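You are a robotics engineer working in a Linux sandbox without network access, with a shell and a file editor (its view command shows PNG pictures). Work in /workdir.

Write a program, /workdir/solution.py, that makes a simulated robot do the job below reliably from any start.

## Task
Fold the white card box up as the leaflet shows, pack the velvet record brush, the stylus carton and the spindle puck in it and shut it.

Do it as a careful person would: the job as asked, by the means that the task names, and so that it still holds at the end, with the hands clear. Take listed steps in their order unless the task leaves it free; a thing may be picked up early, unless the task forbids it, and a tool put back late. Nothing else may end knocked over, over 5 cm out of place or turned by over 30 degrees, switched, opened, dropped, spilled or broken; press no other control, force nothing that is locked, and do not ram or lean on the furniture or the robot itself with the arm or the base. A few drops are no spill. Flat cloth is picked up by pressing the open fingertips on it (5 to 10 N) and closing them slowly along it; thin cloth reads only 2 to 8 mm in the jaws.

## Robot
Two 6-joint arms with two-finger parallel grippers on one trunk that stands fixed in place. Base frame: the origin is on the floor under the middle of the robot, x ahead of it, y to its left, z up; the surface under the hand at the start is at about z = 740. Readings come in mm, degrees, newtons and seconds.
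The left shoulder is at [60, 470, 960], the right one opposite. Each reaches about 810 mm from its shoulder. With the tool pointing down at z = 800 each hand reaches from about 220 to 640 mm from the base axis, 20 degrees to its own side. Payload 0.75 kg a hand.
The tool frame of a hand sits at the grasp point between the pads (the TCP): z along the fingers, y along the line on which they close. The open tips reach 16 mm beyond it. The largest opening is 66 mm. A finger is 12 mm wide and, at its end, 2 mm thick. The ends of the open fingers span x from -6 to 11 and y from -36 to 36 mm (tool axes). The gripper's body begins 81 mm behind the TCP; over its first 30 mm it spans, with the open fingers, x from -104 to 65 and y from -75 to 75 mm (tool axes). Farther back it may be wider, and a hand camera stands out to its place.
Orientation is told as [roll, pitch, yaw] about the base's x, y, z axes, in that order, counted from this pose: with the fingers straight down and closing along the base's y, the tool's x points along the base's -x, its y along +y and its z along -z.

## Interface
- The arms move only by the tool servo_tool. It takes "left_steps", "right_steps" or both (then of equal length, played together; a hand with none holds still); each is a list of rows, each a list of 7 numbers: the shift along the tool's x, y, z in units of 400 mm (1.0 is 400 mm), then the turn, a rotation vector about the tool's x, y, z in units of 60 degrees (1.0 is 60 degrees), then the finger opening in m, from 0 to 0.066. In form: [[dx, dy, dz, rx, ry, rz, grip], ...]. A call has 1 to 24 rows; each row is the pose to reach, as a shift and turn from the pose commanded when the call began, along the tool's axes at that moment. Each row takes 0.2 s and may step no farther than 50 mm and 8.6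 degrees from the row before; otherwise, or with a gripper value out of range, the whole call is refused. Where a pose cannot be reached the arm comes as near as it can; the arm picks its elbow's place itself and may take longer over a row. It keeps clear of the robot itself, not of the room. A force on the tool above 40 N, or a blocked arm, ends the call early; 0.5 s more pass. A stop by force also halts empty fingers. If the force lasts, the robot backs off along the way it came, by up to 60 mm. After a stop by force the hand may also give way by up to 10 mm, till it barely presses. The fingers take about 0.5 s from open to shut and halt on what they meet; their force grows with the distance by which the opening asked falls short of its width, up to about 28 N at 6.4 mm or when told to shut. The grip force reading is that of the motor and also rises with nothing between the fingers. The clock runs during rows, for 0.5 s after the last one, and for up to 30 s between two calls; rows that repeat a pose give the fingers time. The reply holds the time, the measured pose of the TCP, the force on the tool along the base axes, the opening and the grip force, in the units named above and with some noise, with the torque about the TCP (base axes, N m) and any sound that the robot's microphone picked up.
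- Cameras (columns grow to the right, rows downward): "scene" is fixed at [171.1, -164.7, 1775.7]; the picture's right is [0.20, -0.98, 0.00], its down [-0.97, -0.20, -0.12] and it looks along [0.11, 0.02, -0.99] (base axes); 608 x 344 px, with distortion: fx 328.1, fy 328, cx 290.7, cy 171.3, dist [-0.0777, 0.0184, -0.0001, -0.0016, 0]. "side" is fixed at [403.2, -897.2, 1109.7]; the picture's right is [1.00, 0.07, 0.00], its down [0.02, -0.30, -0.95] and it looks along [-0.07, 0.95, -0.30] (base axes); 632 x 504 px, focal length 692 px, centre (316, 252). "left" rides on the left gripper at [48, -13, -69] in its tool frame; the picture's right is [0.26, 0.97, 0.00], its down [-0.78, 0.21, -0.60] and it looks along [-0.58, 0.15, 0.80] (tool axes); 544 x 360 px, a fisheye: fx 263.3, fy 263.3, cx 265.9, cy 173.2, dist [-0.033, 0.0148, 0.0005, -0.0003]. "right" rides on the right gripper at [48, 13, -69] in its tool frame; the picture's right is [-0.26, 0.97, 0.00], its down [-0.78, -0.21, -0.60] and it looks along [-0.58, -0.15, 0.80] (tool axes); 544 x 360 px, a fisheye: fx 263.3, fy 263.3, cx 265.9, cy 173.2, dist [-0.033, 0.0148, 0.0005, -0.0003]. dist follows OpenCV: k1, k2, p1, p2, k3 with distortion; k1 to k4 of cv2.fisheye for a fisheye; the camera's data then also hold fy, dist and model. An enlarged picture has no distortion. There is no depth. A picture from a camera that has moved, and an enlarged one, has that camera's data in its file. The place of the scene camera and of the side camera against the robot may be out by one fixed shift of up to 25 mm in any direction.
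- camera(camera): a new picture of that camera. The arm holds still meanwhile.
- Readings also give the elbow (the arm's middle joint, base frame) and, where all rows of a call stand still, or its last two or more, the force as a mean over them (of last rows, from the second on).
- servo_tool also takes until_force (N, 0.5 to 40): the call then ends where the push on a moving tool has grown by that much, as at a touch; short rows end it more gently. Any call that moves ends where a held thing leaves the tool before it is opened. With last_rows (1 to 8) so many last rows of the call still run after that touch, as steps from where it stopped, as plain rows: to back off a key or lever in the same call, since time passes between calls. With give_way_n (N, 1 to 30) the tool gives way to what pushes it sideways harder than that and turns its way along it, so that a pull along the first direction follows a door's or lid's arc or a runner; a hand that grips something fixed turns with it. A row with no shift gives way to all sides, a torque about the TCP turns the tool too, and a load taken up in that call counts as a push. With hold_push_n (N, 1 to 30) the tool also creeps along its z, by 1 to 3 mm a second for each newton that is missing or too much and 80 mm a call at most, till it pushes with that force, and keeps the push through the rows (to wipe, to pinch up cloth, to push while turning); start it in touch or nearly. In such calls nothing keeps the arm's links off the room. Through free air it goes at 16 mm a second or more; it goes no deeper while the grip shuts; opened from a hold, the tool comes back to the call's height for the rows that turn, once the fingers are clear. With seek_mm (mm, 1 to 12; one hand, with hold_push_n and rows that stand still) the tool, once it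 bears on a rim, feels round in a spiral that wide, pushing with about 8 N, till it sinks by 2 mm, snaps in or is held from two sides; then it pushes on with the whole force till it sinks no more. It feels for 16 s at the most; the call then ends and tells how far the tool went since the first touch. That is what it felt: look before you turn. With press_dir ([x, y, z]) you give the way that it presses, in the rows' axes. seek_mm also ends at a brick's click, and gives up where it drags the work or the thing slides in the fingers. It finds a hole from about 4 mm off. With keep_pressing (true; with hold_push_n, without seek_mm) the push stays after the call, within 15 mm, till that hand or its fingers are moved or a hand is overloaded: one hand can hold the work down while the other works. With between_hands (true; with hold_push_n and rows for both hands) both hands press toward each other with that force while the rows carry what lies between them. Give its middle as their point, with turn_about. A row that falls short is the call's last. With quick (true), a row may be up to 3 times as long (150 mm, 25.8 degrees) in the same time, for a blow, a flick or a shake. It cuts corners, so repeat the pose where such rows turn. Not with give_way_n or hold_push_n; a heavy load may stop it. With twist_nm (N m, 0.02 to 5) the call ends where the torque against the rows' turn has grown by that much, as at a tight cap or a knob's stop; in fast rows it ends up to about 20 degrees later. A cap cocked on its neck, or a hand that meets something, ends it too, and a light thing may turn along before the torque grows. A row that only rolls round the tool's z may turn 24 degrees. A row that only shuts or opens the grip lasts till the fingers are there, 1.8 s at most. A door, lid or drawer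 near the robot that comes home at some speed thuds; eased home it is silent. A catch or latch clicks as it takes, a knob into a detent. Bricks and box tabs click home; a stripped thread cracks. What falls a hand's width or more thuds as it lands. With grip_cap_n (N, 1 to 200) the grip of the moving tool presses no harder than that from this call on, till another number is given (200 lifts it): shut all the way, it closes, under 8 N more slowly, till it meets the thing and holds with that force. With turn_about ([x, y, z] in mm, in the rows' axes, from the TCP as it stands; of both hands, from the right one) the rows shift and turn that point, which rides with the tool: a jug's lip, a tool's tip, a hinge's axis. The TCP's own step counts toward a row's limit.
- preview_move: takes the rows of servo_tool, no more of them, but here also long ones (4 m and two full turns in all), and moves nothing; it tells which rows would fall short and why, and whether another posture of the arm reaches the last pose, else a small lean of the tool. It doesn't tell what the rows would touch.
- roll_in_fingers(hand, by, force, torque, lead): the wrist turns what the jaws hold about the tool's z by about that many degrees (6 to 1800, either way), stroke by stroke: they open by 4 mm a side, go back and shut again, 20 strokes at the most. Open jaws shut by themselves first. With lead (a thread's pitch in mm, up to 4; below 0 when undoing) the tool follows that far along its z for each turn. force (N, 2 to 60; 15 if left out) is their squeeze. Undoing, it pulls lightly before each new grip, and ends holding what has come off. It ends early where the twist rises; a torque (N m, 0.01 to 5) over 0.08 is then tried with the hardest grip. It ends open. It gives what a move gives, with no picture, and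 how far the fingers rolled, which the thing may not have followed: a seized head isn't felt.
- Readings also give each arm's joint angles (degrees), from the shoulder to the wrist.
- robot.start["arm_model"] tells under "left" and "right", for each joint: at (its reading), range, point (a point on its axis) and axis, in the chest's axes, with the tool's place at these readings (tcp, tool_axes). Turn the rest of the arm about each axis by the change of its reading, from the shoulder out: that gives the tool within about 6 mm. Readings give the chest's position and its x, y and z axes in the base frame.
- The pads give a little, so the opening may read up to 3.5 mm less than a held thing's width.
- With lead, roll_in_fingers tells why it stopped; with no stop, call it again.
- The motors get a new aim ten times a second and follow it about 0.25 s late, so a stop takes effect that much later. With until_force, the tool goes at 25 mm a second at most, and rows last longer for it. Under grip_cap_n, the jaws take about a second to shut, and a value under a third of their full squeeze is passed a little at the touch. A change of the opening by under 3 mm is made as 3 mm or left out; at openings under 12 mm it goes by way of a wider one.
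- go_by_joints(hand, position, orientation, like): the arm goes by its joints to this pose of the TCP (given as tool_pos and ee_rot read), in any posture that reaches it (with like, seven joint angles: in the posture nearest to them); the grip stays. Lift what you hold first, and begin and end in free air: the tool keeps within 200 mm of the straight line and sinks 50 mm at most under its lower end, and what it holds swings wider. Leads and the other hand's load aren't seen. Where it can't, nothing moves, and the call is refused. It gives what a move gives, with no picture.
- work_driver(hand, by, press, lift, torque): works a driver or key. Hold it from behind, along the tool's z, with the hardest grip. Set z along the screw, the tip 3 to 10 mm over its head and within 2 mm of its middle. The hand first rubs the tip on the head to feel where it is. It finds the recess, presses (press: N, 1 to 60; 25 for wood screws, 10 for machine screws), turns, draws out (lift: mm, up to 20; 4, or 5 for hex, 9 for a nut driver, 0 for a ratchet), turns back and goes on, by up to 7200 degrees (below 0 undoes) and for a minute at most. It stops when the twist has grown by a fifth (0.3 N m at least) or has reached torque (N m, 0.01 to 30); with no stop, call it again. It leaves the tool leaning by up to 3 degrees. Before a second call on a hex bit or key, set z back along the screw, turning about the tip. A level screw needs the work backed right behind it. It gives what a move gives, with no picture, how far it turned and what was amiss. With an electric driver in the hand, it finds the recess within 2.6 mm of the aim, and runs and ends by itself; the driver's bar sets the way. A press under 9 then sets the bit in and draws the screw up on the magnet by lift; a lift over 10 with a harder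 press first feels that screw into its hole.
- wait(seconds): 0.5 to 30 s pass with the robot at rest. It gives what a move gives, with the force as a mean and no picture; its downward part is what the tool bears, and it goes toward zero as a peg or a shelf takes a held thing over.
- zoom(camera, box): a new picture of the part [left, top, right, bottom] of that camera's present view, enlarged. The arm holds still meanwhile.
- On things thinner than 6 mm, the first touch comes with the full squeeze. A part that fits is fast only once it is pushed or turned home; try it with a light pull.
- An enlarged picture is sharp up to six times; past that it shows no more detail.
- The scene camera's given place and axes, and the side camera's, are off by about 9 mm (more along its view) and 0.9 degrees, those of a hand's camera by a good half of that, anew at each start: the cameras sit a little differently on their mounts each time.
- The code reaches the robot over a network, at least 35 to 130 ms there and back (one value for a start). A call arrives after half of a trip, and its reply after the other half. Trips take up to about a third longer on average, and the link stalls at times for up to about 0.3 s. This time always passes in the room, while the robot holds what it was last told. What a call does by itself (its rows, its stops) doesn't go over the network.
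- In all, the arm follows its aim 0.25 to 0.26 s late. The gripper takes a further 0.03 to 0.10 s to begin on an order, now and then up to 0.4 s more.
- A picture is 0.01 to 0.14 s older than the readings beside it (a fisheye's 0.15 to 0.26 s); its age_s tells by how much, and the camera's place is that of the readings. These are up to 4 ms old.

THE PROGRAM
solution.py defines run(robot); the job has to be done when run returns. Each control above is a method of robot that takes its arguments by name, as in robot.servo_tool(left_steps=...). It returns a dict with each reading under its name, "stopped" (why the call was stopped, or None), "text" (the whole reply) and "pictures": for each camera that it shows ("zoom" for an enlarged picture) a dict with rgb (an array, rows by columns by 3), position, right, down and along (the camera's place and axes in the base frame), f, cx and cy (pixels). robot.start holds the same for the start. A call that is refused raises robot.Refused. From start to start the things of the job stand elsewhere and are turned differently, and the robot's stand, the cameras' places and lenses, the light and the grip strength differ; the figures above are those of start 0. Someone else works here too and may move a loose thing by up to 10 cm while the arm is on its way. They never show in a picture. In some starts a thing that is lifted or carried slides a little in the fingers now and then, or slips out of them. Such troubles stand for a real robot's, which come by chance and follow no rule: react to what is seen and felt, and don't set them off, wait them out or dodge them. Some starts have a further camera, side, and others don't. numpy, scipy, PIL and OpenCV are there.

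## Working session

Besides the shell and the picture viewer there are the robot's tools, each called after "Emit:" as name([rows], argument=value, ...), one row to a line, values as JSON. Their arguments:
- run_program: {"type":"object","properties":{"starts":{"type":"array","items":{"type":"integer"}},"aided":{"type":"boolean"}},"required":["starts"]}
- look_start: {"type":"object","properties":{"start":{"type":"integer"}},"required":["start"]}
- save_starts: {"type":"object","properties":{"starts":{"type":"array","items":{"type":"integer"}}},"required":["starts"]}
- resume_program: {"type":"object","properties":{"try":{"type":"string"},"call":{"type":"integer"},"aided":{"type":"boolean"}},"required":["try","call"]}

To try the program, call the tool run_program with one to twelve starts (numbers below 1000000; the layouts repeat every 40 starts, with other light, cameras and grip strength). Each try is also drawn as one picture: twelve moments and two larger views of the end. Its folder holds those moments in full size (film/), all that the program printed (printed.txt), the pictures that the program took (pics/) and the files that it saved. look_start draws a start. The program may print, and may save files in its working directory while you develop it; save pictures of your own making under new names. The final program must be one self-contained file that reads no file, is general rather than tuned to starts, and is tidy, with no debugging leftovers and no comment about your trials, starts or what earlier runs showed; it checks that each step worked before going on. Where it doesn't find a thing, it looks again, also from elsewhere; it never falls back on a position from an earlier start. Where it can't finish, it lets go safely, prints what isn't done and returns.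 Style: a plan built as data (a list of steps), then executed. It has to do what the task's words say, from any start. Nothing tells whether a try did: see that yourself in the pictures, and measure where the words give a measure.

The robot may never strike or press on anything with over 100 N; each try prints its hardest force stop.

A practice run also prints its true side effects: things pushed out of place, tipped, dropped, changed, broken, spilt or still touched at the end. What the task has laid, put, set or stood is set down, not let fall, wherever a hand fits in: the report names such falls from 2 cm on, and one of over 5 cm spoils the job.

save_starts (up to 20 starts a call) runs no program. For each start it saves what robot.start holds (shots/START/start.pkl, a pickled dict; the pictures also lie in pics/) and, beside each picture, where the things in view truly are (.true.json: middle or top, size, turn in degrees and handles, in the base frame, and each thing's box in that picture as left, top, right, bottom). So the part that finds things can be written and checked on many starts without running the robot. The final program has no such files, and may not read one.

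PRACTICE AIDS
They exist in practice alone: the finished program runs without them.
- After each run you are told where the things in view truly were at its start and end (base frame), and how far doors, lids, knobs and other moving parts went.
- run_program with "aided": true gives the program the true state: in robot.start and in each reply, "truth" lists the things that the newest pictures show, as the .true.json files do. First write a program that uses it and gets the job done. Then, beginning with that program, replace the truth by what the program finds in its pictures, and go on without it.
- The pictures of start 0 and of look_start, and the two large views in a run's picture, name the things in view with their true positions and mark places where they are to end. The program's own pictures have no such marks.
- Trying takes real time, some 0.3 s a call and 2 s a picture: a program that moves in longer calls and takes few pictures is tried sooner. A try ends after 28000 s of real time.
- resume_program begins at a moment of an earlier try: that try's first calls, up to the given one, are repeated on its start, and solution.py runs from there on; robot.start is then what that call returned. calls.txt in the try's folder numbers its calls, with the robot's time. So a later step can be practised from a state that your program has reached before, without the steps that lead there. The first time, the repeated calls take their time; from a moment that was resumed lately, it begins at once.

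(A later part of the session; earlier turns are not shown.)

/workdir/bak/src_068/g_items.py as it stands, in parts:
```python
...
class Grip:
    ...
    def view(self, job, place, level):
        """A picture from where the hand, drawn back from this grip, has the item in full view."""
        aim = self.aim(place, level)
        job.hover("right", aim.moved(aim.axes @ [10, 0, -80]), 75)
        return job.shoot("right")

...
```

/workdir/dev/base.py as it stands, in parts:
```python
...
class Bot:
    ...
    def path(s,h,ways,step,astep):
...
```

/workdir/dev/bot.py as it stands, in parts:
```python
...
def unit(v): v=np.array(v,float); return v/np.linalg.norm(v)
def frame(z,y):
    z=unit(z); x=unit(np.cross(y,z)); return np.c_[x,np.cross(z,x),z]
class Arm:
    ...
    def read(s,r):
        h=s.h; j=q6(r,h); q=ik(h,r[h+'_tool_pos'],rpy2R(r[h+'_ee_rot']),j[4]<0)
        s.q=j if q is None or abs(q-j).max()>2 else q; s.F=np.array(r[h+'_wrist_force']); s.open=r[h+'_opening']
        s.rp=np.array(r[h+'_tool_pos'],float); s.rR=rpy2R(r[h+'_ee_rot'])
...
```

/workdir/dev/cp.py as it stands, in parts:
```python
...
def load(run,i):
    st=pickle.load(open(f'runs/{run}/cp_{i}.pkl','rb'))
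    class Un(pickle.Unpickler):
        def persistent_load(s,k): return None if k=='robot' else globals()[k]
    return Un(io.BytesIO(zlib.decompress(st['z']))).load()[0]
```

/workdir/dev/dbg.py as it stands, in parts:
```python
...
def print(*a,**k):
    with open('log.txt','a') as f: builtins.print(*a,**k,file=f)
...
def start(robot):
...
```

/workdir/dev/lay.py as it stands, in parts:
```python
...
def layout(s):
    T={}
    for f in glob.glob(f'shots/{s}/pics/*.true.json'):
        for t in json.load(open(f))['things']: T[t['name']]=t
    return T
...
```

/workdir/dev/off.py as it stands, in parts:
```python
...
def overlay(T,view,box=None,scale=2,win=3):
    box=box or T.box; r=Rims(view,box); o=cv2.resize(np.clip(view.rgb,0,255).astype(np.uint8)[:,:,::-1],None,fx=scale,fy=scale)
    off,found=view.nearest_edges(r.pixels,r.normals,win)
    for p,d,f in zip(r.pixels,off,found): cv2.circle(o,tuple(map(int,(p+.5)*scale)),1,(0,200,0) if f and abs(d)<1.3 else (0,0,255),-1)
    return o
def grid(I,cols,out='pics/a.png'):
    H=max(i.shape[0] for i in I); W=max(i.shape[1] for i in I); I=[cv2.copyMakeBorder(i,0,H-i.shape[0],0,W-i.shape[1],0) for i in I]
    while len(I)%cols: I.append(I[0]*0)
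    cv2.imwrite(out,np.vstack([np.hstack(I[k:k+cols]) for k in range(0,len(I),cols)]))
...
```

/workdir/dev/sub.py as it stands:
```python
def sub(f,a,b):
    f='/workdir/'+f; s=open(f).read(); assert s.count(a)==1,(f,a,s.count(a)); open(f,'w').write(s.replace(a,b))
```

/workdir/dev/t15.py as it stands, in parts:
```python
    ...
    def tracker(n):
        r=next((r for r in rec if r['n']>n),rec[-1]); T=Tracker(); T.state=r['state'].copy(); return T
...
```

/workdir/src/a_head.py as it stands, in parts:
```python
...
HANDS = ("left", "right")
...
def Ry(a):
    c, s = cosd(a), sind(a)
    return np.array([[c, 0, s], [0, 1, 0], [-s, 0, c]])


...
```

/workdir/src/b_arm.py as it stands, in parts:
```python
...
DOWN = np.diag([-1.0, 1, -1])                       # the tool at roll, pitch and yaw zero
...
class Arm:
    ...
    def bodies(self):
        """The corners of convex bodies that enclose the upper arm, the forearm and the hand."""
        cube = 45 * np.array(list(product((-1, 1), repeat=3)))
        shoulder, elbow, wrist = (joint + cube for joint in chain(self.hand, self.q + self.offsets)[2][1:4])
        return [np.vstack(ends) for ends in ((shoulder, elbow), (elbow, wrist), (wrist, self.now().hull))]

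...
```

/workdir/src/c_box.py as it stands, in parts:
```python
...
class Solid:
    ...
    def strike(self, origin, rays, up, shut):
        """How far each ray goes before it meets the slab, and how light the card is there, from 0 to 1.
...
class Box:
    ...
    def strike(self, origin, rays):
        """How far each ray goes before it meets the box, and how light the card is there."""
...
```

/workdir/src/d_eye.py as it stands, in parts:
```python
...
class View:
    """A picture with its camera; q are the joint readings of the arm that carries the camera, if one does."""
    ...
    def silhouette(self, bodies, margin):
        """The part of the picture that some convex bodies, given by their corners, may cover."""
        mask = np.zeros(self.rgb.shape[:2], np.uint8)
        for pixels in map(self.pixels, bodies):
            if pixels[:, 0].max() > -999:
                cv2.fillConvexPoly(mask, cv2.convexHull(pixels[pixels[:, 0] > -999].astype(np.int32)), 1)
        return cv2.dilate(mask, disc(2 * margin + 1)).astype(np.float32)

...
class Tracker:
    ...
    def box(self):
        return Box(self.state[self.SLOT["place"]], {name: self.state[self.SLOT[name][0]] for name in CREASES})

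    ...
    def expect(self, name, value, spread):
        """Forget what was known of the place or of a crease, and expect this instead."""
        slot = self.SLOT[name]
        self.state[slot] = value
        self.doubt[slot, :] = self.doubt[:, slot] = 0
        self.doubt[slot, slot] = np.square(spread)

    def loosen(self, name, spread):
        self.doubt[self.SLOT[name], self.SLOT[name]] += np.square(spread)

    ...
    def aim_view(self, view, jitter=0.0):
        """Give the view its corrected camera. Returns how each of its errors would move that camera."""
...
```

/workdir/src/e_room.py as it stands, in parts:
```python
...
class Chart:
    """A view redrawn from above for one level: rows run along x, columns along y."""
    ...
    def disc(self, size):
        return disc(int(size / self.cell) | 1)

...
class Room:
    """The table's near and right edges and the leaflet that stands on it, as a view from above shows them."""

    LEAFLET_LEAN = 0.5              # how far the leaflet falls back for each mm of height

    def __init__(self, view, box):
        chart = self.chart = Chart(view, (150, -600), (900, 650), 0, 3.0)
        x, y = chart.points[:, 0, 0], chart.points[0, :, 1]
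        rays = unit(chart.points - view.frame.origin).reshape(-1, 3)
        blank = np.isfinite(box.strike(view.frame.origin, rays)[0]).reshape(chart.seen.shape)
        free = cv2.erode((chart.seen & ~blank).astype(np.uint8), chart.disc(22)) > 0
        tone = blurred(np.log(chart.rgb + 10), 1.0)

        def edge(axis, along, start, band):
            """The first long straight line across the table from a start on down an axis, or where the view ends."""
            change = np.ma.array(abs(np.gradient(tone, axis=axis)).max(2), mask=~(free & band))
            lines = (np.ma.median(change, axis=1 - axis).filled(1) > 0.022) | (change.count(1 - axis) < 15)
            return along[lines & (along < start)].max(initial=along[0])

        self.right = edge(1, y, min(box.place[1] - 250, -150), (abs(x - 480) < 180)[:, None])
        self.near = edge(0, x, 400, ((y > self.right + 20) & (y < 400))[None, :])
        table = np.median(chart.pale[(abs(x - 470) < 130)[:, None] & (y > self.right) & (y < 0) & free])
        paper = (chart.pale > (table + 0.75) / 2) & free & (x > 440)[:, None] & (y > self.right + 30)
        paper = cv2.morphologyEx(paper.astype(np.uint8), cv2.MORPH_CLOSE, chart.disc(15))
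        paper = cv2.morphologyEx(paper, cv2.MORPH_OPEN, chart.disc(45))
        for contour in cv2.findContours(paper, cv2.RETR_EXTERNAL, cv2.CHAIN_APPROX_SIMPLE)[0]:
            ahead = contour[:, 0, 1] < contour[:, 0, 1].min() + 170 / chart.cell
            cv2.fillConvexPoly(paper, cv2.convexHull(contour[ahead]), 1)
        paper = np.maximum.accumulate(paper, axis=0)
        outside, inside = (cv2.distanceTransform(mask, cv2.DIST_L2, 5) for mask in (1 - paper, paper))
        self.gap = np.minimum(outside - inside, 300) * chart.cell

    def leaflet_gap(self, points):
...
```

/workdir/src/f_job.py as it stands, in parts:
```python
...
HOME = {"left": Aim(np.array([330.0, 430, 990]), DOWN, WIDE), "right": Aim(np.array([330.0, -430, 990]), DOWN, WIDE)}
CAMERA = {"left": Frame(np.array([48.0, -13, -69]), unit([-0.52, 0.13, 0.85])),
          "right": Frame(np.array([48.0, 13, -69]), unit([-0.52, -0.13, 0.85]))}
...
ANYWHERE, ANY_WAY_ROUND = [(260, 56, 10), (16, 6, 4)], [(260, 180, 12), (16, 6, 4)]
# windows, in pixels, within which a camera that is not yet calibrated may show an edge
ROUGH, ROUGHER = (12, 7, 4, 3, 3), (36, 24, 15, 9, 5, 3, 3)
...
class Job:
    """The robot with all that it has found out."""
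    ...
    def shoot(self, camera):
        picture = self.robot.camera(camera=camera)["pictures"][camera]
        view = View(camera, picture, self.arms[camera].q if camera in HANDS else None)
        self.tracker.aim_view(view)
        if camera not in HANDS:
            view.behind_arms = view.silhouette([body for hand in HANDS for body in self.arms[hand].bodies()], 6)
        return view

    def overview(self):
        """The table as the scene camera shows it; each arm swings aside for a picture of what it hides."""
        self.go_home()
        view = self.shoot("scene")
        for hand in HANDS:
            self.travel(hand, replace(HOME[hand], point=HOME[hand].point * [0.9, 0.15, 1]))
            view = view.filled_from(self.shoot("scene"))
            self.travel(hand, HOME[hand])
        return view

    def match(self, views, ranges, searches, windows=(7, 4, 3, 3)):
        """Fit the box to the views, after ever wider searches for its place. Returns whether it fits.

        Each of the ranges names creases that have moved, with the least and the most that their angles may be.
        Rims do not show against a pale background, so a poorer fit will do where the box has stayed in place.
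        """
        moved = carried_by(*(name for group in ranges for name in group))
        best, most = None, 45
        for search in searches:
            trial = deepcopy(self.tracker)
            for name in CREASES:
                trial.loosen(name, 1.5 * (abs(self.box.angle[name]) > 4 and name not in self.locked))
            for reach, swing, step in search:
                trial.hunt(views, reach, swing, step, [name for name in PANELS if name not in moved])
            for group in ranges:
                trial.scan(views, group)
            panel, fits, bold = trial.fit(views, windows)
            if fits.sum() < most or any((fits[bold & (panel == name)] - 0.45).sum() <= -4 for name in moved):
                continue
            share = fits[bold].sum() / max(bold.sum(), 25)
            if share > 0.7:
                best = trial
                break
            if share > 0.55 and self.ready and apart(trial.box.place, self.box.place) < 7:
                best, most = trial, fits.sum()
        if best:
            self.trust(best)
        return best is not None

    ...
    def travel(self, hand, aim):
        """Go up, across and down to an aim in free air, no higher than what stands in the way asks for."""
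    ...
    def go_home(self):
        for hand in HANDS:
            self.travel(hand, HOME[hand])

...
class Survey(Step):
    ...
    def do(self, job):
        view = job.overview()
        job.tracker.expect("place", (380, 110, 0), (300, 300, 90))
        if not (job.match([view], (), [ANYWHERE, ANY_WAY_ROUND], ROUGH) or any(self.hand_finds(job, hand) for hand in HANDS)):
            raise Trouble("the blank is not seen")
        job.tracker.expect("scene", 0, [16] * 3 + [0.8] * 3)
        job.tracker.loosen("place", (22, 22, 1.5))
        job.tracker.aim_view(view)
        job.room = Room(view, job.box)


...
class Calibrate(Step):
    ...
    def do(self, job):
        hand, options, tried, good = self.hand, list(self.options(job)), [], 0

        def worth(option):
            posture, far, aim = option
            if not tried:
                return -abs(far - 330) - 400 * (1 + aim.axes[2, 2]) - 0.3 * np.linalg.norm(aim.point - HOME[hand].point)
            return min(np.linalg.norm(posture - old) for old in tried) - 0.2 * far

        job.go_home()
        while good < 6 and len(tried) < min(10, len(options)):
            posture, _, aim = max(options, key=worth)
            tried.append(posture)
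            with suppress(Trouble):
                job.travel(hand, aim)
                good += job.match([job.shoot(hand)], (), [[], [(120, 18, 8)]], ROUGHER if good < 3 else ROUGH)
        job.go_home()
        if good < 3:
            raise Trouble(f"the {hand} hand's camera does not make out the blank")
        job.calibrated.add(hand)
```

View /workdir/pics/a.png

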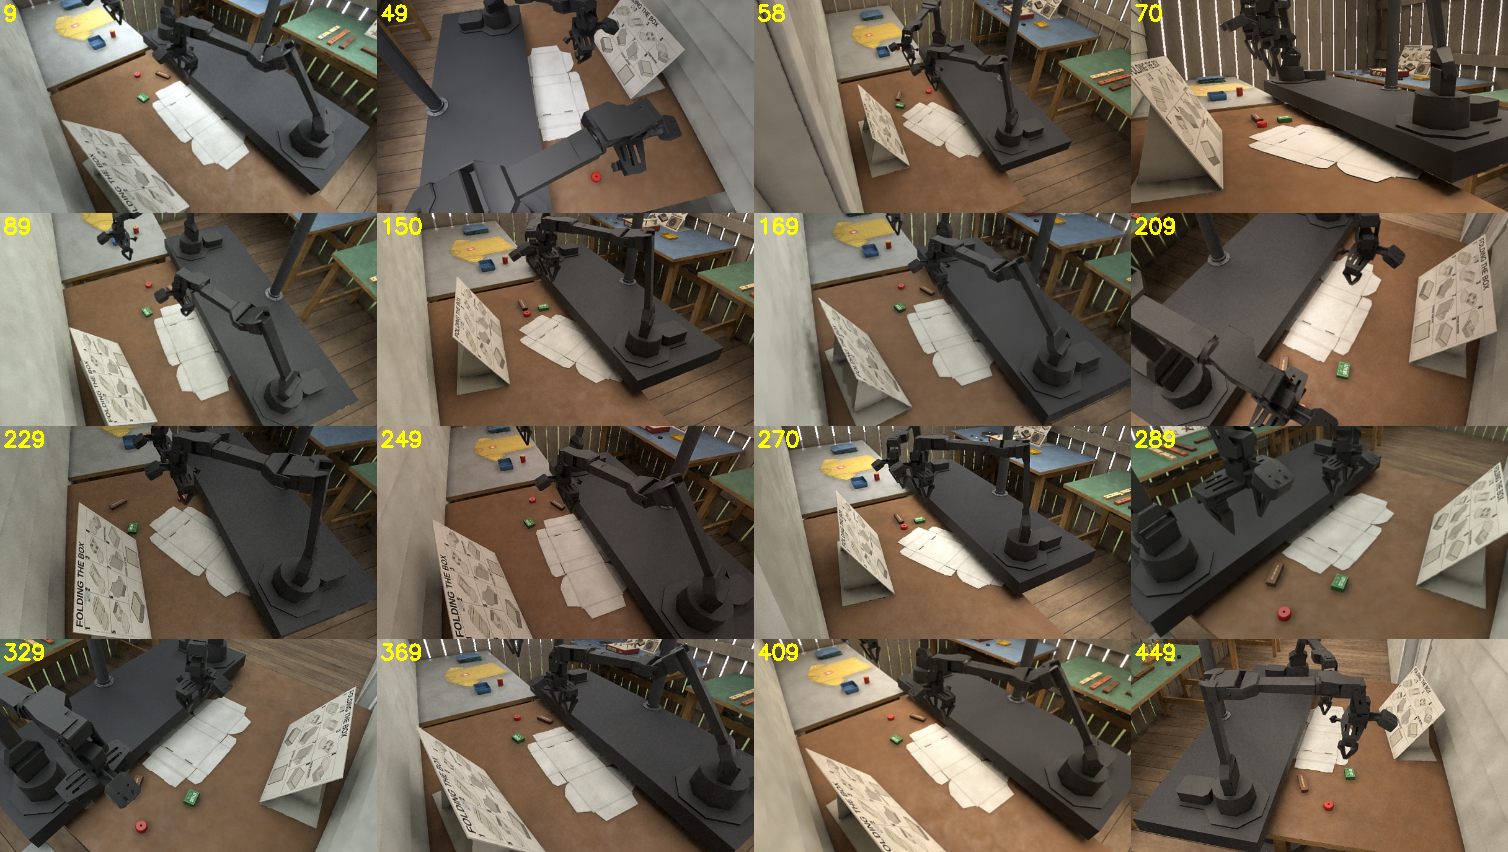

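```bash
cd /workdir && sed -n 1,135p src/d_eye.py; python3 - <<'E'
exec(open('dev/off.py').read())
import os
I=[];P=[]
for s in sorted(map(int,os.listdir('shots'))):
    d=json.load(open(f'shots/{s}/pics/000_scene.json')); P.append([s,*d['position']])
P=np.array(P); n=abs(P[:,2])<400; print(P[n].min(0),P[n].max(0),P[~n][:,0])
for s in (9,49,58,70,89,150,209,229,249,270,289,329):
    S=pickle.load(open(f'shots/{s}/start.pkl','rb')); print(s,S['left_tool_pos'],S['left_ee_rot']); I.append(cv2.resize(S['pictures']['left']['rgb'][:,:,::-1],None,fx=.66,fy=.66))
grid(I,4)
E
```

```text
# ---------------------------------------------------------------- pictures

def sample(image, pixels, outside=np.nan):
    """Values of an image at an array of pixel positions."""
    flat = np.asarray(pixels, np.float32).reshape(-1, 2)
    rows = np.resize(flat, (len(flat) // 1024 + 1, 1024, 2))
    values = cv2.remap(image, rows, None, cv2.INTER_LINEAR, borderValue=(outside,) * 4)
    return values.reshape(-1, *image.shape[2:])[:len(flat)].reshape(*pixels.shape[:-1], *image.shape[2:])


def blurred(image, sigma):
    return cv2.GaussianBlur(image, (0, 0), sigma)


def disc(size):
    return cv2.getStructuringElement(cv2.MORPH_ELLIPSE, (size, size))


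class View:
    """A picture with its camera; q are the joint readings of the arm that carries the camera, if one does."""

    def __init__(self, camera, picture, q=None):
        self.camera, self.lens, self.q = camera, picture, q
        axes = np.array([picture[key] for key in ("right", "down", "along")], float).T
        self.told = Frame(np.array(picture["position"], float), Rotation.from_matrix(axes).as_matrix())
        self.frame = self.told
        self.rgb = picture["rgb"].astype(np.float32)
        pale = blurred(np.maximum(1.5 * self.rgb[..., 2] - 0.5 * self.rgb[..., 0], 0), 0.6)
        white = np.percentile(pale, 98)
        self.pale = pale / white
        dark = (blurred(self.rgb.max(2), 1) < (0.27 + 0.17 * self.near_fingers()) * white).astype(np.uint8)
        self.hidden = cv2.dilate(cv2.morphologyEx(dark, cv2.MORPH_OPEN, disc(9)), disc(7)).astype(np.float32)
        self.behind_arms = np.zeros_like(self.hidden)
        self.slopes = {}

    def silhouette(self, bodies, margin):
        """The part of the picture that some convex bodies, given by their corners, may cover."""
        mask = np.zeros(self.rgb.shape[:2], np.uint8)
        for pixels in map(self.pixels, bodies):
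            if pixels[:, 0].max() > -999:
                cv2.fillConvexPoly(mask, cv2.convexHull(pixels[pixels[:, 0] > -999].astype(np.int32)), 1)
        return cv2.dilate(mask, disc(2 * margin + 1)).astype(np.float32)

    def near_fingers(self):
        """The part of the picture in which the open fingers of the camera's own hand may lie."""
        finger = np.array([(x, WIDE / 2 + y, -back) for back in range(0, 80, 4) for y in (0, 0.2 * back, 1.3 + 0.45 * back)
                           for x in np.linspace(-5 - 0.58 * back, 5 + 0.31 * back, 5)])
        sides = (1, -1) if self.camera in HANDS else ()
        return self.silhouette([forward(self.camera, self.q)(TIP + finger * [1, side, 1]) for side in sides], 22)

    def filled_from(self, another):
        """This view of a fixed camera, with what the arms hide taken from another where that shows it."""
        clear = self.behind_arms + another.behind_arms == 0
        toned = another.rgb * np.median(self.rgb[clear] / (another.rgb[clear] + 0.5), axis=0)
        view = View(self.camera, {**self.lens, "rgb": np.where((self.behind_arms > another.behind_arms)[..., None], toned, self.rgb)})
        view.frame, view.behind_arms = self.frame, self.behind_arms * another.behind_arms
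        return view

    def pixels(self, points):
        """Where points of the base frame lie in the picture."""
        lens, local = self.lens, self.frame.local(points)
        across, depth = local[..., :2], local[..., 2:]
        radius = np.linalg.norm(across, axis=-1, keepdims=True) + 1e-9
        off_axis = np.arctan2(radius, depth)
        if lens.get("model") == "fisheye":
            flat = across / radius * off_axis * np.polyval([*lens["dist"][::-1], 1], off_axis ** 2)
        else:
            flat = across / np.maximum(depth, 1)
            if lens.get("model"):
                k1, k2, p1, p2, k3 = lens["dist"]
                r2 = (flat ** 2).sum(-1, keepdims=True)
                flat = flat * (np.polyval([k3, k2, k1, 1], r2) + 2 * flat @ [[p2], [p1]]) + r2 * [p2, p1]
        pixels = flat * [lens["f"], lens.get("fy", lens["f"])] + [lens["cx"], lens["cy"]]
        return np.where(off_axis < 1.15, pixels, -1e3)

    def shows(self, pixels):
        """Whether the picture shows anything but the black gripper at these pixels."""
        return sample(self.hidden, pixels, 1.0) < 0.1

    def sees(self, points):
        """Whether points are hidden neither by the gripper nor by the robot's plate."""
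        rise = self.frame.origin - points
        passes = [points[..., 0] + rise[..., 0] * np.clip((z - points[..., 2]) / rise[..., 2], 0, 1)
                  for z in (PLATE_BOTTOM, PLATE_TOP)]
        return self.shows(self.pixels(points)) & (np.minimum(*passes) > PLATE_FRONT + 6)

    def past_fingers(self, points):
        """Whether the lines of sight to all these points pass the open fingers of the camera's own hand."""
        if self.q is None:
            return True
        tool, rays = forward(self.camera, self.q), unit(points - self.frame.origin) @ self.frame.axes @ self.told.axes.T
        sight = self.told.origin + np.vstack([rays * far for far in range(45, 110, 6)])
        return Aim(tool(TIP), tool.axes, WIDE).gap(sight) > 0

    def agreement(self, pixels, normals, sigma):
        """How well the picture darkens along the normals at these pixels, from -1 to 1."""
        if sigma not in self.slopes:
            smooth = blurred(np.sqrt(self.pale), sigma)
            slope = -np.dstack(np.gradient(smooth)[::-1]) * sigma
            slope /= np.linalg.norm(slope, axis=2, keepdims=True) + 0.04
            self.slopes[sigma] = (slope * (blurred(self.hidden, sigma / 2) < 0.3)[..., None]).astype(np.float32)
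        along = (sample(self.slopes[sigma], pixels, 0.0) * normals).sum(-1)
        return along * abs(along)

    def nearest_edges(self, pixels, normals, window):
        """How far along each normal the nearest clear step from white to dark lies, and whether one does."""
        steps = np.arange(-window - 2, window + 2.1, 0.5)
        line = pixels[:, None] + normals[:, None] * steps[:, None]
        aside = normals[:, None, ::-1] * [1.7, -1.7]
        profile = sum(sample(self.pale, line + aside * k) for k in (-1, 0, 1)) / 3
        drop = np.nan_to_num(profile[:, :-4] - profile[:, 4:])
        steps, rows = steps[2:-2], np.arange(len(pixels))
        best = (drop * np.exp(-0.4 * (steps / window) ** 2))[:, 1:-1].argmax(1) + 1
        for _ in range(2):
            best = np.clip(best + np.argmax([drop[rows, best + k] for k in (-1, 0, 1)], 0) - 1, 1, len(steps) - 2)
        before, peak, after = (drop[rows, best + k] for k in (-1, 0, 1))
        offset = steps[best] + 0.25 * np.clip((before - after) / np.minimum(before - 2 * peak + after, -1e-4), -1, 1)
        found = (peak >= np.maximum(before, after)) & (peak > 0.03 + 0.12 * np.nan_to_num(profile[rows, best]))
        return offset, found & self.shows(pixels + normals * offset[:, None])


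class Rims:
    """Points on the rims of some panels that a view may show as steps from light to dark; the bold ones it should."""

    def __init__(self, view, box, names=PANELS):
        panel = np.concatenate([[name] * len(SOLIDS[name].rims) for name in names])
        points = np.vstack([box.panel(name)(SOLIDS[name].rims[:, :3]) for name in names])
        along = np.vstack([SOLIDS[name].rims[:, 3:6] @ box.panel(name).axes.T for name in names])
        doubt = np.concatenate([SOLIDS[name].rims[:, 6] for name in names])
        eye = view.frame.origin
        rays, far = unit(points - eye), np.linalg.norm(points - eye, axis=1)
        aside = unit(np.cross(rays, along))
        keep = np.flatnonzero(view.sees(points) & (abs((rays * along).sum(1)) < 0.95))
        fan = rays[keep] + aside[keep] * np.array([0, -2.2, -0.9, 0.9, 2.2])[:, None, None] / view.lens["f"]
[   0.  -144.8 -360.1 1680.6] [ 458.   600.1  397.6 2146.8] [  9.  49.  58.  70.  89. 150. 209. 229. 239. 249. 270. 289. 329. 350. 369. 409. 449.]
9 [289.3, -17.7, 973.6] [0.8, 0.3, -0.1]
49 [354.4, 9.5, 1004.5] [0.6, 0.5, -0.1]
58 [332.8, 121.2, 1001.6] [0.6, 0.4, -0.1]
70 [391.6, 242.2, 967.0] [0.4, 0.6, -0.1]
89 [289.4, -7.0, 945.3] [0.8, 0.3, -0.1]
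150 [315.9, 160.2, 1052.8] [0.5, 0.4, -0.1]
209 [354.1, 14.3, 977.9] [0.8, 0.4, -0.1]
229 [333.3, 119.1, 999.4] [0.6, 0.5, -0.1]
249 [288.6, -23.0, 944.9] [0.9, 0.3, -0.1]
270 [364.0, 206.0, 1044.1] [0.4, 0.6, -0.1]
289 [289.4, -2.4, 945.2] [0.8, 0.3, -0.2]
329 [289.6, -11.2, 974.1] [0.8, 0.3, -0.1]
```

View /workdir/pics/a.png

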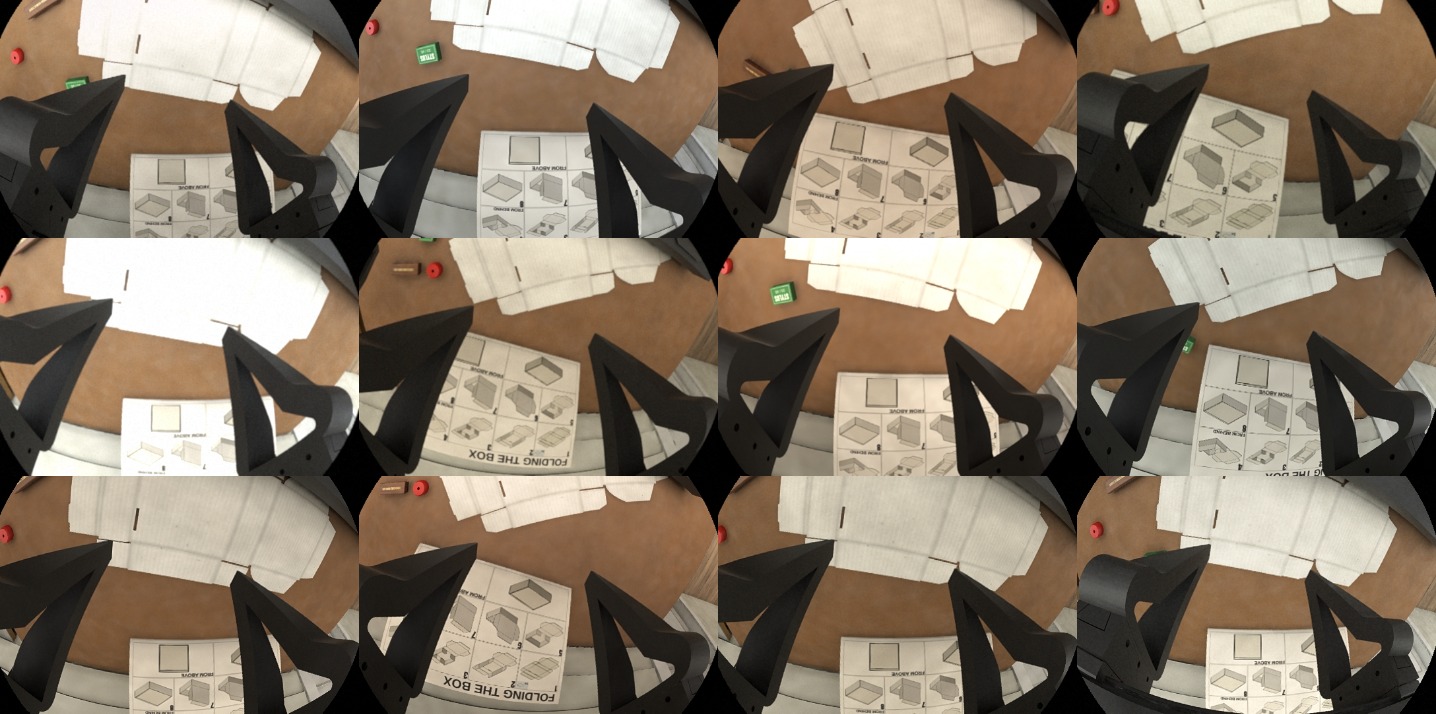

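```bash
cd /workdir && cat dev/lay.py | head -20; cat > dev/t38.py <<'E'
exec(open('dev/off.py').read()); sys.path.insert(0,'dev'); from lay import layout
I=[]
for s in (9,49,58,70,89,150,209,229,239,249,270,289,329,350,369,409,449):
    class R: start=pickle.load(open(f'shots/{s}/start.pkl','rb'))
    job=Job(R); L=layout(s); b=L['white card box']; v=View('scene',R.start['pictures']['scene']); job.tracker.aim_view(v)
    v.behind_arms=v.silhouette([body for hand in HANDS for body in job.arms[hand].bodies()], 6)
    job.tracker.expect("place", (380, 110, 0), (300, 300, 90))
    ok=job.match([v], (), [ANYWHERE, ANY_WAY_ROUND], ROUGH); d=job.box.place-[*b['centre'][:2],b['yaw']]
    job.tracker.expect("scene", 0, [16] * 3 + [0.8] * 3); job.tracker.loosen("place", (22, 22, 1.5)); job.tracker.aim_view(v)
    room=Room(v,job.box)
    h=View('left',R.start['pictures']['left'],job.arms['left'].q); job.tracker.aim_view(h)
    ok2=job.match([h], (), [[], [(120, 18, 8)]], ROUGHER); job.tracker.aim_view(h)
    print(s,s%40,ok,d,room.near,room.right,ok2,job.box.place-[*b['centre'][:2],b['yaw']]); I.append(cv2.resize(overlay(job.tracker,h,scale=1),None,fx=.55,fy=.55,interpolation=cv2.INTER_AREA))
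grid(I,5)
E
python3 dev/t38.py
```

```text
import json,glob,numpy as np
def layout(s):
    T={}
    for f in glob.glob(f'shots/{s}/pics/*.true.json'):
        for t in json.load(open(f))['things']: T[t['name']]=t
    return T
if __name__=='__main__':
  for s in range(20):
    T=layout(s); b=T['white card box']; l=T.get('box leaflet')
    o=f"{s:2d} box {b['centre'][:2]} {b['yaw']:4.0f} "
    if l:
        a=np.radians(l['yaw']); u=np.array([np.cos(a),np.sin(a)]); v=np.array([-u[1],u[0]]); v*=np.sign(v[0]); c=np.array(l['centre'][:2])
        o+=f"leaf foot {(c-v*l['size'][1]/2+u*210).round()} {(c-v*l['size'][1]/2-u*210).round()} "
    o+=' '.join(str([int(x) for x in T[n]['centre'][:2]]) for n in('velvet record brush','stylus carton','spindle puck') if n in T)
    print(o,[n for n in T if 'white' not in n and n not in('velvet record brush','stylus carton','spindle puck','box leaflet')])
9 9 True [-15.04 -10.05   0.31] 204.0 -525.0 True [-5.91  0.45  0.96]
49 9 False [110.  99.   1.] 399.0 -153.0 True [  0.55 -13.82   3.64]
58 18 True [-4.97 -7.67  0.1 ] 198.0 -462.0 True [-7.09 -5.46  0.53]
70 30 True [-4.57 -6.8   1.19] 360.0 -351.0 True [-2.8   2.49  1.53]
89 9 True [14.28 -3.64  1.03] 234.0 -519.0 True [-7.68 -5.57  1.56]
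150 30 True [-2.3   2.22  0.26] 348.0 -357.0 True [-5.53 -1.24  1.05]
209 9 True [ 3.81 -1.12  0.27] 399.0 -312.0 True [-3.29 -2.44  0.98]
229 29 True [ 0.59  0.54 -0.3 ] 300.0 -414.0 True [-3.58  0.37  0.62]
239 39 True [  3.48 -10.7   -0.06] 234.0 -414.0 True [-0.58  2.87  0.83]
249 9 True [-3.65  9.38 -0.1 ] 234.0 -495.0 True [-9.51 -4.8   0.73]
270 30 True [-18.28 -24.3    0.06] 183.0 -381.0 True [-5.99 -4.56  0.56]
289 9 True [10.46 27.36 -0.93] 222.0 -429.0 True [-8.01  0.15  0.3 ]
329 9 True [-10.92   4.44   0.08] 258.0 -444.0 True [-6.99  5.68  0.69]
350 30 False [108. -85. -27.] 384.0 -285.0 False [108. -85. -27.]
369 9 True [-3.12 -5.69  0.86] 213.0 -525.0 True [-4.91  1.37  1.35]
409 9 True [-14.92   5.67   0.49] 216.0 -501.0 True [-10.93  -2.35   0.9 ]
449 9 True [10.29 21.41 -0.32] 207.0 -492.0 True [-3.51 -0.63  0.38]
numpy/_core/fromnumeric.py:3860: RuntimeWarning: Mean of empty slice.
  return _methods._mean(a, axis=axis, dtype=dtype,
numpy/_core/_methods.py:144: RuntimeWarning: invalid value encountered in divide
  ret = ret.dtype.type(ret / rcount)
```

```bash
cd /workdir && cat > dev/t39.py <<'E'
exec(open('dev/off.py').read()); sys.path.insert(0,'dev'); from lay import layout
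I=[]
for s in map(int,sys.argv[1].split(',')):
    class R: start=pickle.load(open(f'shots/{s}/start.pkl','rb'))
    job=Job(R); L=layout(s); b=L['white card box']; v=View('scene',R.start['pictures']['scene']); job.tracker.aim_view(v)
    v.behind_arms=v.silhouette([body for hand in HANDS for body in job.arms[hand].bodies()], 6)
    job.tracker.expect("place", (380, 110, 0), (300, 300, 90))
    ok=job.match([v], (), [ANYWHERE, ANY_WAY_ROUND], ROUGH); job.tracker.aim_view(v)
    room=Room(v,job.box)
    im=np.clip(room.chart.rgb[:,:,::-1],0,255).astype(np.uint8).copy(); im=(255*(im/255.)**.7).astype(np.uint8); im[~room.chart.seen,0]=255
    im[abs(room.gap)<3.1]=(0,0,255); im[int((room.near-150)/3)]=(0,255,0); im[:,int((room.right+600)/3)]=(0,255,0)
    im=np.ascontiguousarray(im[::-1,::-1]); cv2.putText(im,str(s),(3,20),0,.7,(0,255,255),2); I.append(im)
grid(I,3)
E
python3 dev/t39.py 70,150,229,209,270,329
```

```text
(no output)
```

View /workdir/pics/a.png

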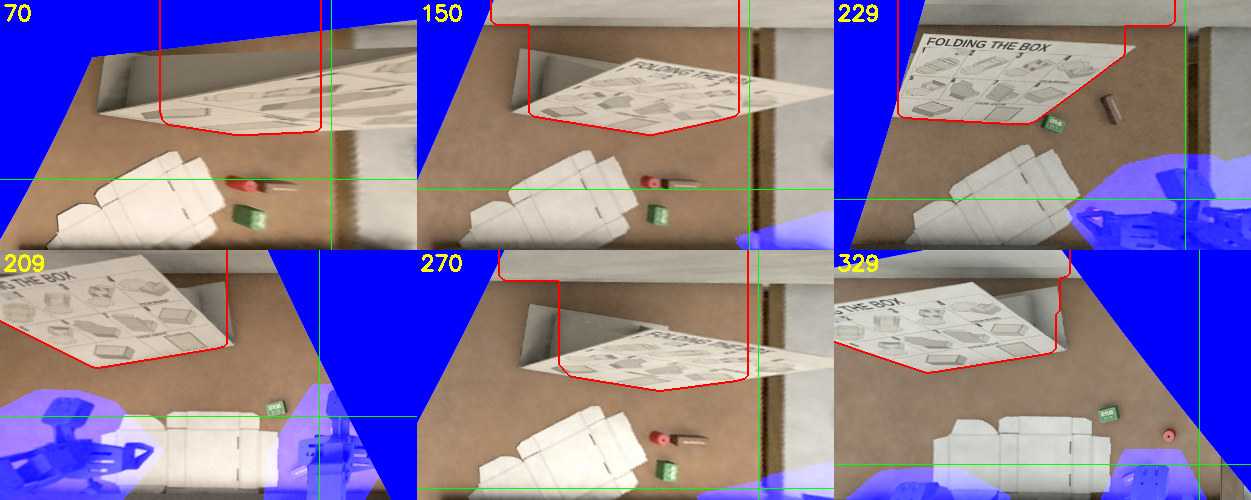

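```bash
cd /workdir && cat dev/sub.py && python3 - <<'E'
import sys; sys.path.insert(0,'dev'); from sub import sub
sub('src/e_room.py','''    """The table's near and right edges and the leaflet that stands on it, as a view from above shows them."""

    LEAFLET_LEAN = 0.5              # how far the leaflet falls back for each mm of height

    def __init__(self, view, box):
        chart = self.chart = Chart(view, (150, -600), (900, 650), 0, 3.0)
        x, y = chart.points[:, 0, 0], chart.points[0, :, 1]
        rays = unit(chart.points - view.frame.origin).reshape(-1, 3)
        blank = np.isfinite(box.strike(view.frame.origin, rays)[0]).reshape(chart.seen.shape)
        free = cv2.erode((chart.seen & ~blank).astype(np.uint8), chart.disc(22)) > 0
        tone''','''    """The table's near and right edges, from a view of the table, and the leaflet on it, from a view of its front."""

    LEAFLET_LEAN = 0.5              # how far the leaflet falls back for each mm of height

    @staticmethod
    def charted(view, box):
        """A chart of the table, and the part of it that neither the arms nor the blank cover."""
        chart = Chart(view, (150, -600), (900, 650), 0, 3.0)
        rays = unit(chart.points - view.frame.origin).reshape(-1, 3)
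        blank = np.isfinite(box.strike(view.frame.origin, rays)[0]).reshape(chart.seen.shape)
        return chart, cv2.erode((chart.seen & ~blank).astype(np.uint8), chart.disc(22)) > 0

    def __init__(self, view, front, box):
        chart, free = self.charted(view, box)
        x, y = chart.points[:, 0, 0], chart.points[0, :, 1]
        tone''')
sub('src/e_room.py','''        self.near = edge(0, x, 400, ((y > self.right + 20) & (y < 400))[None, :])
        table = np.median(chart.pale[(abs(x - 470) < 130)[:, None] & (y > self.right) & (y < 0) & free])
''','''        self.near = edge(0, x, min(box.place[0] - 40, 340), ((y > self.right + 20) & (y < 400))[None, :])
        chart, free = self.charted(front, box)
        table = np.median(chart.pale[(abs(x - 470) < 130)[:, None] & (y > self.right) & (y < 0) & free])
''')
sub('src/e_room.py','''        self.gap = np.minimum(outside - inside, 300) * chart.cell
''','''        self.chart, self.gap = chart, np.minimum(outside - inside, 300) * chart.cell
''')
sub('src/f_job.py','''CAMERA = {''','''MIDWAY = {hand: replace(HOME[hand], point=HOME[hand].point * [0.9, 0.15, 1]) for hand in HANDS}
CAMERA = {''')
sub('src/f_job.py','''            self.travel(hand, replace(HOME[hand], point=HOME[hand].point * [0.9, 0.15, 1]))
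''','''            self.travel(hand, MIDWAY[hand])
''')
sub('src/f_job.py','''    def match(self, views''','''    def chart_room(self, overview):
        """Where the scene camera stands off to one side, the left hand looks at the leaflet instead."""
        front = overview
        if abs(overview.frame.origin[1]) > 400:
            self.travel("left", MIDWAY["left"])
            self.match([self.shoot("left")], (), UNSURE, ROUGH if self.ready else ROUGHER)
            self.travel("left", replace(MIDWAY["left"], axes=Ry(-38) @ DOWN))
            front = self.shoot("left")
            self.go_home()
        self.room = Room(overview, front, self.box)

    def match(self, views''')
sub('src/f_job.py','''        job.room = Room(view, job.box)
''','''        job.chart_room(view)
''')
sub('src/f_job.py','''[[], [(120, 18, 8)]], ROUGHER if good''','''UNSURE, ROUGHER if good''')
sub('src/f_job.py','''# windows, in pixels''','''UNSURE = [[], [(120, 18, 8)]]
# windows, in pixels''')
sub('src/g_items.py','''        job.room = Room(view, job.box)
''','''        job.chart_room(view)
''')
E
sed -n 1,14p src/f_job.py; cat src/c_box.py; sed -n 1,140p src/b_arm.py
```

```text
def sub(f,a,b):
    f='/workdir/'+f; s=open(f).read(); assert s.count(a)==1,(f,a,s.count(a)); open(f,'w').write(s.replace(a,b))


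# ---------------------------------------------------------------- looking and moving about

HOME = {"left": Aim(np.array([330.0, 430, 990]), DOWN, WIDE), "right": Aim(np.array([330.0, -430, 990]), DOWN, WIDE)}
MIDWAY = {hand: replace(HOME[hand], point=HOME[hand].point * [0.9, 0.15, 1]) for hand in HANDS}
CAMERA = {"left": Frame(np.array([48.0, -13, -69]), unit([-0.52, 0.13, 0.85])),
          "right": Frame(np.array([48.0, 13, -69]), unit([-0.52, -0.13, 0.85]))}
# searches for the box, as passes of (reach, swing, step)
IN_PLACE, NEAR_BY, FAR_OFF = [(0, 0, 1)], [(18, 6, 3)], [(120, 24, 8), (12, 5, 3)]
ANYWHERE, ANY_WAY_ROUND = [(260, 56, 10), (16, 6, 4)], [(260, 180, 12), (16, 6, 4)]
UNSURE = [[], [(120, 18, 8)]]
# windows, in pixels, within which a camera that is not yet calibrated may show an edge
ROUGH, ROUGHER = (12, 7, 4, 3, 3), (36, 24, 15, 9, 5, 3, 3)

# ---------------------------------------------------------------- the box

CARD = 3.0
WALL_TOP = 56.3                                     # height of the rolled front wall


@dataclass
class Panel:
    """A panel of the flat blank: its parent, the middle of its crease, the way it points from there."""
    parent: str
    crease: tuple
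    heading: float
    outline: list

    @cached_property
    def flat(self):
        """Frame of the crease on the flat blank: x across the panel, y along the crease, z to the inside."""
        return Frame(np.array([*self.crease, CARD / 2]), Rz(self.heading))

    @cached_property
    def corners(self):
        return self.flat.local([(x, y, CARD / 2) for x, y in self.outline])

    @cached_property
    def length(self):
        return self.corners[:, 0].max()


def mirrored(outline, sx=-1, sy=1):
    return [(sx * x, sy * y) for x, y in outline][::sx * sy]


def both_halves(outline):
    return outline + mirrored(outline)


SIDE = [(86.6, -79.1), (140, -79.1), (140, 79.1), (86.6, 79.1)]
EAR = [(89.8, 78.2), (137.8, 78.2), (137.8, 119), (127.7, 138.6), (89.8, 138.6)]
TAB = [(32, -196.5), (62.5, -196.5), (65, -193.4), (29.5, -193.4)]
WING = [(82, 141.5), (92, 143.5), (101, 150), (109, 159), (118, 173.5), (127.3, 191), (127.3, 264.3), (82, 281.4)]
PANELS = {
    "floor": Panel(None, (0, 0), 0, both_halves([(86.6, -81.6), (86.6, 81.6)])),
    "right side": Panel("floor", (86.6, 0), 0, SIDE),
    "left side": Panel("floor", (-86.6, 0), 180, mirrored(SIDE)),
    "right back ear": Panel("right side", (113.8, 78.2), 90, EAR),
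    "left back ear": Panel("left side", (-113.8, 78.2), 90, mirrored(EAR)),
    "right front ear": Panel("right side", (113.8, -78.2), -90, mirrored(EAR, 1, -1)),
    "left front ear": Panel("left side", (-113.8, -78.2), -90, mirrored(EAR, -1, -1)),
    "front wall": Panel("floor", (0, -81.6), -90, both_halves([(88, -134.8), (88, -81.6)])),
    "wall top": Panel("front wall", (0, -134.8), -90, both_halves([(84.2, -141.4), (84.2, -134.8)])),
    "inner wall": Panel("wall top", (0, -141.4), -90, both_halves([(81.2, -193.4), (84, -141.4)])),
    "right tab": Panel("inner wall", (47, -193.4), -90, TAB),
    "left tab": Panel("inner wall", (-47, -193.4), -90, mirrored(TAB)),
    "back wall": Panel("floor", (0, 81.6), 90, both_halves([(87, 81.6), (87, 134.6)])),
    "lid": Panel("back wall", (0, 134.6), 90, both_halves([(82.3, 134.6), (82.3, 288.8)])),
    "right wing": Panel("lid", (82, 228), 0, WING),
    "left wing": Panel("lid", (-82, 228), 180, mirrored(WING)),
    "flap": Panel("lid", (0, 288.8), 90, both_halves([(77.3, 288.8), (65.8, 333.4)])),
}
CREASES = [name for name, panel in PANELS.items() if panel.parent and not name.endswith("tab")]


def carried_by(*names):
    """These panels and all that hang on them."""
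    found = []
    for name, panel in PANELS.items():
        if name in names or panel.parent in found:
            found.append(name)
    return found


class Solid:
    """A panel as a convex slab with white faces and dark cut edges, and points along its rims."""

    def __init__(self, name):
        panel = PANELS[name]
        creases = [other.flat for other in PANELS.values() if other.parent == name] + [panel.flat] * bool(panel.parent)
        normals, limits, white, rims = [Z, -Z], [CARD / 2] * 2, [True] * 2, []
        for a, b in zip(panel.corners, np.roll(panel.corners, -1, 0)):
            along, length = unit(b - a), np.linalg.norm(b - a)
            folded = any(abs(crease.local(panel.flat((a + b) / 2))[0]) < 1.2 for crease in creases)
            normals.append(np.cross(along, Z))
            limits.append(normals[-1] @ a)
            white.append(folded)
            for s in np.linspace(3, length - 3, int(length / 6) * (length > 8)):
                rims += [[*(a + along * s + Z * z), *along, 0.9 if folded else 0.4] for z in (CARD / 2, -CARD / 2)]
        self.normals, self.limits, self.white, self.rims = map(np.array, (normals, limits, white, rims))
        self.shade = 0.5 * (name == "lid")

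    def strike(self, origin, rays, up, shut):
        """How far each ray goes before it meets the slab, and how light the card is there, from 0 to 1.

        The inside of a box that is nearly shut is dark, and so are faces that overhang; the tall lid is then half lit.
        """
        slope = rays @ self.normals.T
        far = (self.limits - self.normals @ origin) / np.where(slope == 0, 1e-12, slope)
        entry = np.where(slope < 0, far, -np.inf)
        meets = (entry.max(1) < np.where(slope >= 0, far, np.inf).min(1)) & (entry.max(1) > 0)
        light = self.white * np.where(self.normals @ up > -0.1, 1, self.shade)
        light[0] *= not shut
        return np.where(meets, entry.max(1), np.inf), light[entry.argmax(1)]


SOLIDS = {name: Solid(name) for name in PANELS}


class Box:
    """The box at a place (x, y, yaw) with its creases folded by the given angles."""

    def __init__(self, place=(0, 0, 0), angle=()):
        self.place = np.array(place, float)
        self.angle = {**dict.fromkeys(PANELS, 0.0), **dict(angle)}
        self.frame = on_table(*place)
        self.panels = {}

    @property
    def gape(self):
        """How far the lid stands open."""
        return 180 - self.angle["back wall"] - self.angle["lid"]

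    def folded(self, angle):
        return Box(self.place, {**self.angle, **angle})

    def moved(self, place):
        return Box(place, self.angle)

    def crease(self, name):
        """Frame of a panel's crease, with x where the panel would lie if it were not folded."""
        panel = PANELS[name]
        if not panel.parent:
            return self.frame.child(panel.flat.origin, panel.flat.axes)
        parent = PANELS[panel.parent].flat
        return self.panel(panel.parent).child(parent.local(panel.flat.origin), parent.axes.T @ panel.flat.axes)

    def panel(self, name):
        if name not in self.panels:
            self.panels[name] = self.crease(name).child(np.zeros(3), Ry(-self.angle[name]))
        return self.panels[name]

    def corners(self):
        return np.vstack([self.panel(name)(panel.corners) for name, panel in PANELS.items()])

    def rims(self):
        return np.vstack([self.panel(name)(solid.rims[::2, :3]) for name, solid in SOLIDS.items()])

    def strike(self, origin, rays):
        """How far each ray goes before it meets the box, and how light the card is there."""
        nearest, light = np.full(len(rays), np.inf), np.zeros(len(rays))
        for name, solid in SOLIDS.items():
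            panel = self.panel(name)
            far, there = solid.strike(panel.local(origin), rays @ panel.axes, panel.axes[2], self.gape < 38)
            light = np.where(far < nearest, there, light)
            nearest = np.minimum(far, nearest)
        return nearest, light


# ---------------------------------------------------------------- the arms

SHOULDER = {"left": np.array([60.0, 470, 960]), "right": np.array([60.0, -470, 960])}
JOINT_SIGN = {"left": np.array([-1.0, 1, 1, -1, 1, -1]), "right": np.ones(6)}
UPPER_ARM, FOREARM, WRIST, ELBOW_BEND = 305.9, 300.0, 199.7, 11.2
JOINT_RANGE = np.array([[-175, 175], [-104, 70], [2, 178], [-175, 175], [-105, 126], [-175, 175.0]])
STIFFNESS = np.array([2.6, 4, 6, 2.7, 2.4, 2])      # N m per degree
DOWN = np.diag([-1.0, 1, -1])                       # the tool at roll, pitch and yaw zero
FLANGE = Ry(90)
TIP = np.array([3.5, 0, 17])                        # middle of the fingers' ends, tool frame
TIP_HALF_WIDTH = 5.0
WIDE = 66.0
REACH = 598.0                                       # of the wrist from the shoulder
MOST_LEAN = 75.5                                    # of the upper arm
PLATE_FRONT, PLATE_BOTTOM, PLATE_TOP = 180.0, 783.0, 833.0      # the plate that carries the arms
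HAND_BODY = np.array([(x, side * y, z) for side in (1, -1) for x, y, z in
                      [(20, 75, -81), (-20, 75, -81), (-104, 30, -81), (-125, 30, -130), (68, 30, -62)]], float)


def chain(hand, q):
    """Tool position, tool axes, and a point and the axis of each joint."""
    q = np.asarray(q, float) * JOINT_SIGN[hand]
    shoulder = SHOULDER[hand]
    upper = Rz(q[0]) @ Ry(q[1] + ELBOW_BEND)
    elbow = shoulder + upper[:, 2] * UPPER_ARM
    fore = upper @ Ry(q[2] - ELBOW_BEND - 90)
    wrist = elbow + fore[:, 0] * FOREARM
    rolled = fore @ Rx(q[3])
    bent = rolled @ Ry(q[4])
    R = bent @ Rx(q[5]) @ FLANGE
    points = np.array([shoulder, shoulder, elbow, wrist, wrist, wrist])
    axes = np.array([Z, upper[:, 1], upper[:, 1], fore[:, 0], rolled[:, 1], bent[:, 0]])
    return wrist + R[:, 2] * WRIST, R, points, axes * JOINT_SIGN[hand][:, None]


def forward(hand, q):
    return Frame(*chain(hand, q)[:2])


def arm_lean(w):
    """How far the upper arm leans forward when the wrist lies at w from the shoulder."""
    d = np.linalg.norm(w, axis=-1)
    return np.degrees(np.arccos(w[..., 2] / d)
                      - np.arccos(np.minimum((UPPER_ARM ** 2 + d * d - FOREARM ** 2) / (2 * UPPER_ARM * d), 1)))


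def reach_to_spare(hand, wrist):
    w = wrist - SHOULDER[hand]
    return np.minimum(REACH - np.linalg.norm(w, axis=-1), 3 * (MOST_LEAN - arm_lean(w)))


def inverse(hand, position, R, flipped=False):
    """Joint angles, elbow up, that bring the tool to this pose, or None."""
    w = position - R[:, 2] * WRIST - SHOULDER[hand]
    d = np.linalg.norm(w)
    if not 60 < d < UPPER_ARM + FOREARM - 1:
        return None
    waist, lean = np.degrees(np.arctan2(w[1], w[0])), arm_lean(w)
    bend = 180 - np.degrees(np.arccos((UPPER_ARM ** 2 + FOREARM ** 2 - d * d) / (2 * UPPER_ARM * FOREARM)))
    M = (Rz(waist) @ Ry(lean + bend - 90)).T @ R @ FLANGE.T
    s = -1 if flipped else 1
    wrist = np.degrees([np.arctan2(s * M[1, 0], -s * M[2, 0]), s * np.arccos(np.clip(M[0, 0], -1, 1)),
                        np.arctan2(s * M[0, 1], s * M[0, 2])])
    return np.r_[waist, lean - ELBOW_BEND, bend + ELBOW_BEND, wrist] * JOINT_SIGN[hand]


def joint_torques(hand, q, point, force):
    """Torques (N m) with which the joints exert a force at a point."""
    _, _, points, axes = chain(hand, q)
    return np.cross(axes, point - points) @ force / 1000


def own_weight(hand, q):
    """Torques (N m) that the arm's weight puts on its joints."""
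    _, R, points, axes = chain(hand, q)
    shoulder, elbow, wrist = points[1:4]
    torques = np.zeros(6)
    for at, mass, joints in (((shoulder + elbow) / 2, 0.8, 2), ((elbow + wrist) / 2, 0.7, 3),
                             (wrist + R[:, 2] * 80, 0.9, 6)):
        torques[:joints] -= 9.81e-3 * mass * np.cross(axes, at - points)[:joints, 2]
    return torques


class Slack:
    """How far each soft joint trails its command, by friction and by sag; learnt from free moves."""

    def __init__(self):
        self.terms = np.array([[0.16, 0, 0, 0], [0.55, 0.095, -0.19, 0], [0.25, 0.08, -0.13, 0],
                               [0.2, 0.1, -0.3, 0], [0.26, 0.1, -0.35, 0], [0.18, 0, 0, 0]])
        spread = np.array([[0.04, 0, 0, 0.03], [0.1, 0.015, 0.02, 0.1], [0.07, 0.015, 0.08, 0.15],
                           [0.03, 0.05, 0.1, 0.03], [0.04, 0.05, 0.1, 0.04], [0.03, 0, 0, 0.02]])
        self.doubt = [np.diag(row ** 2) for row in spread]

    @staticmethod
    def causes(way, weight, load):
        return np.c_[way, way * abs(load), weight, np.ones(6)]

    def __call__(self, way, weight, load):
        return (self.terms * self.causes(way, weight, load)).sum(1)

    def learn(self, joints, way, weight, trail):
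        causes = self.causes(way, weight, weight)
        for j in joints:
            gain = self.doubt[j] @ causes[j] / (causes[j] @ self.doubt[j] @ causes[j] + 0.2 ** 2)
            self.terms[j] += gain * np.clip(trail[j] - self.terms[j] @ causes[j], -0.8, 0.8)
            self.doubt[j] -= np.outer(gain, causes[j] @ self.doubt[j])


@dataclass
class Aim:
    """Where a hand is to be.

    point is where the end of one finger (finger: +1 or -1 along the tool's y) or the middle between
    them (0) is to lie, corner which of its corners (+1 or -1 along the tool's x; 0: its middle).
    span is the distance between the fingers, grip the opening asked for, push the force to exert.
    """
    point: np.ndarray
    axes: np.ndarray
    span: float = 0.0
    finger: float = 0.0
    corner: float = 0.0
    grip: float = None
    push: tuple = (0.0, 0.0, 0.0)

    @property
    def offset(self):
        return TIP + [self.corner * TIP_HALF_WIDTH, self.finger * self.span / 2, 0]

    @property
    def tool(self):
        return Frame(self.point - self.axes @ self.offset, self.axes)

    @property
    def wrist(self):
        return self.tool(0, 0, -WRIST)

    @property
    def opening(self):
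        return self.span if self.grip is None else self.grip
```

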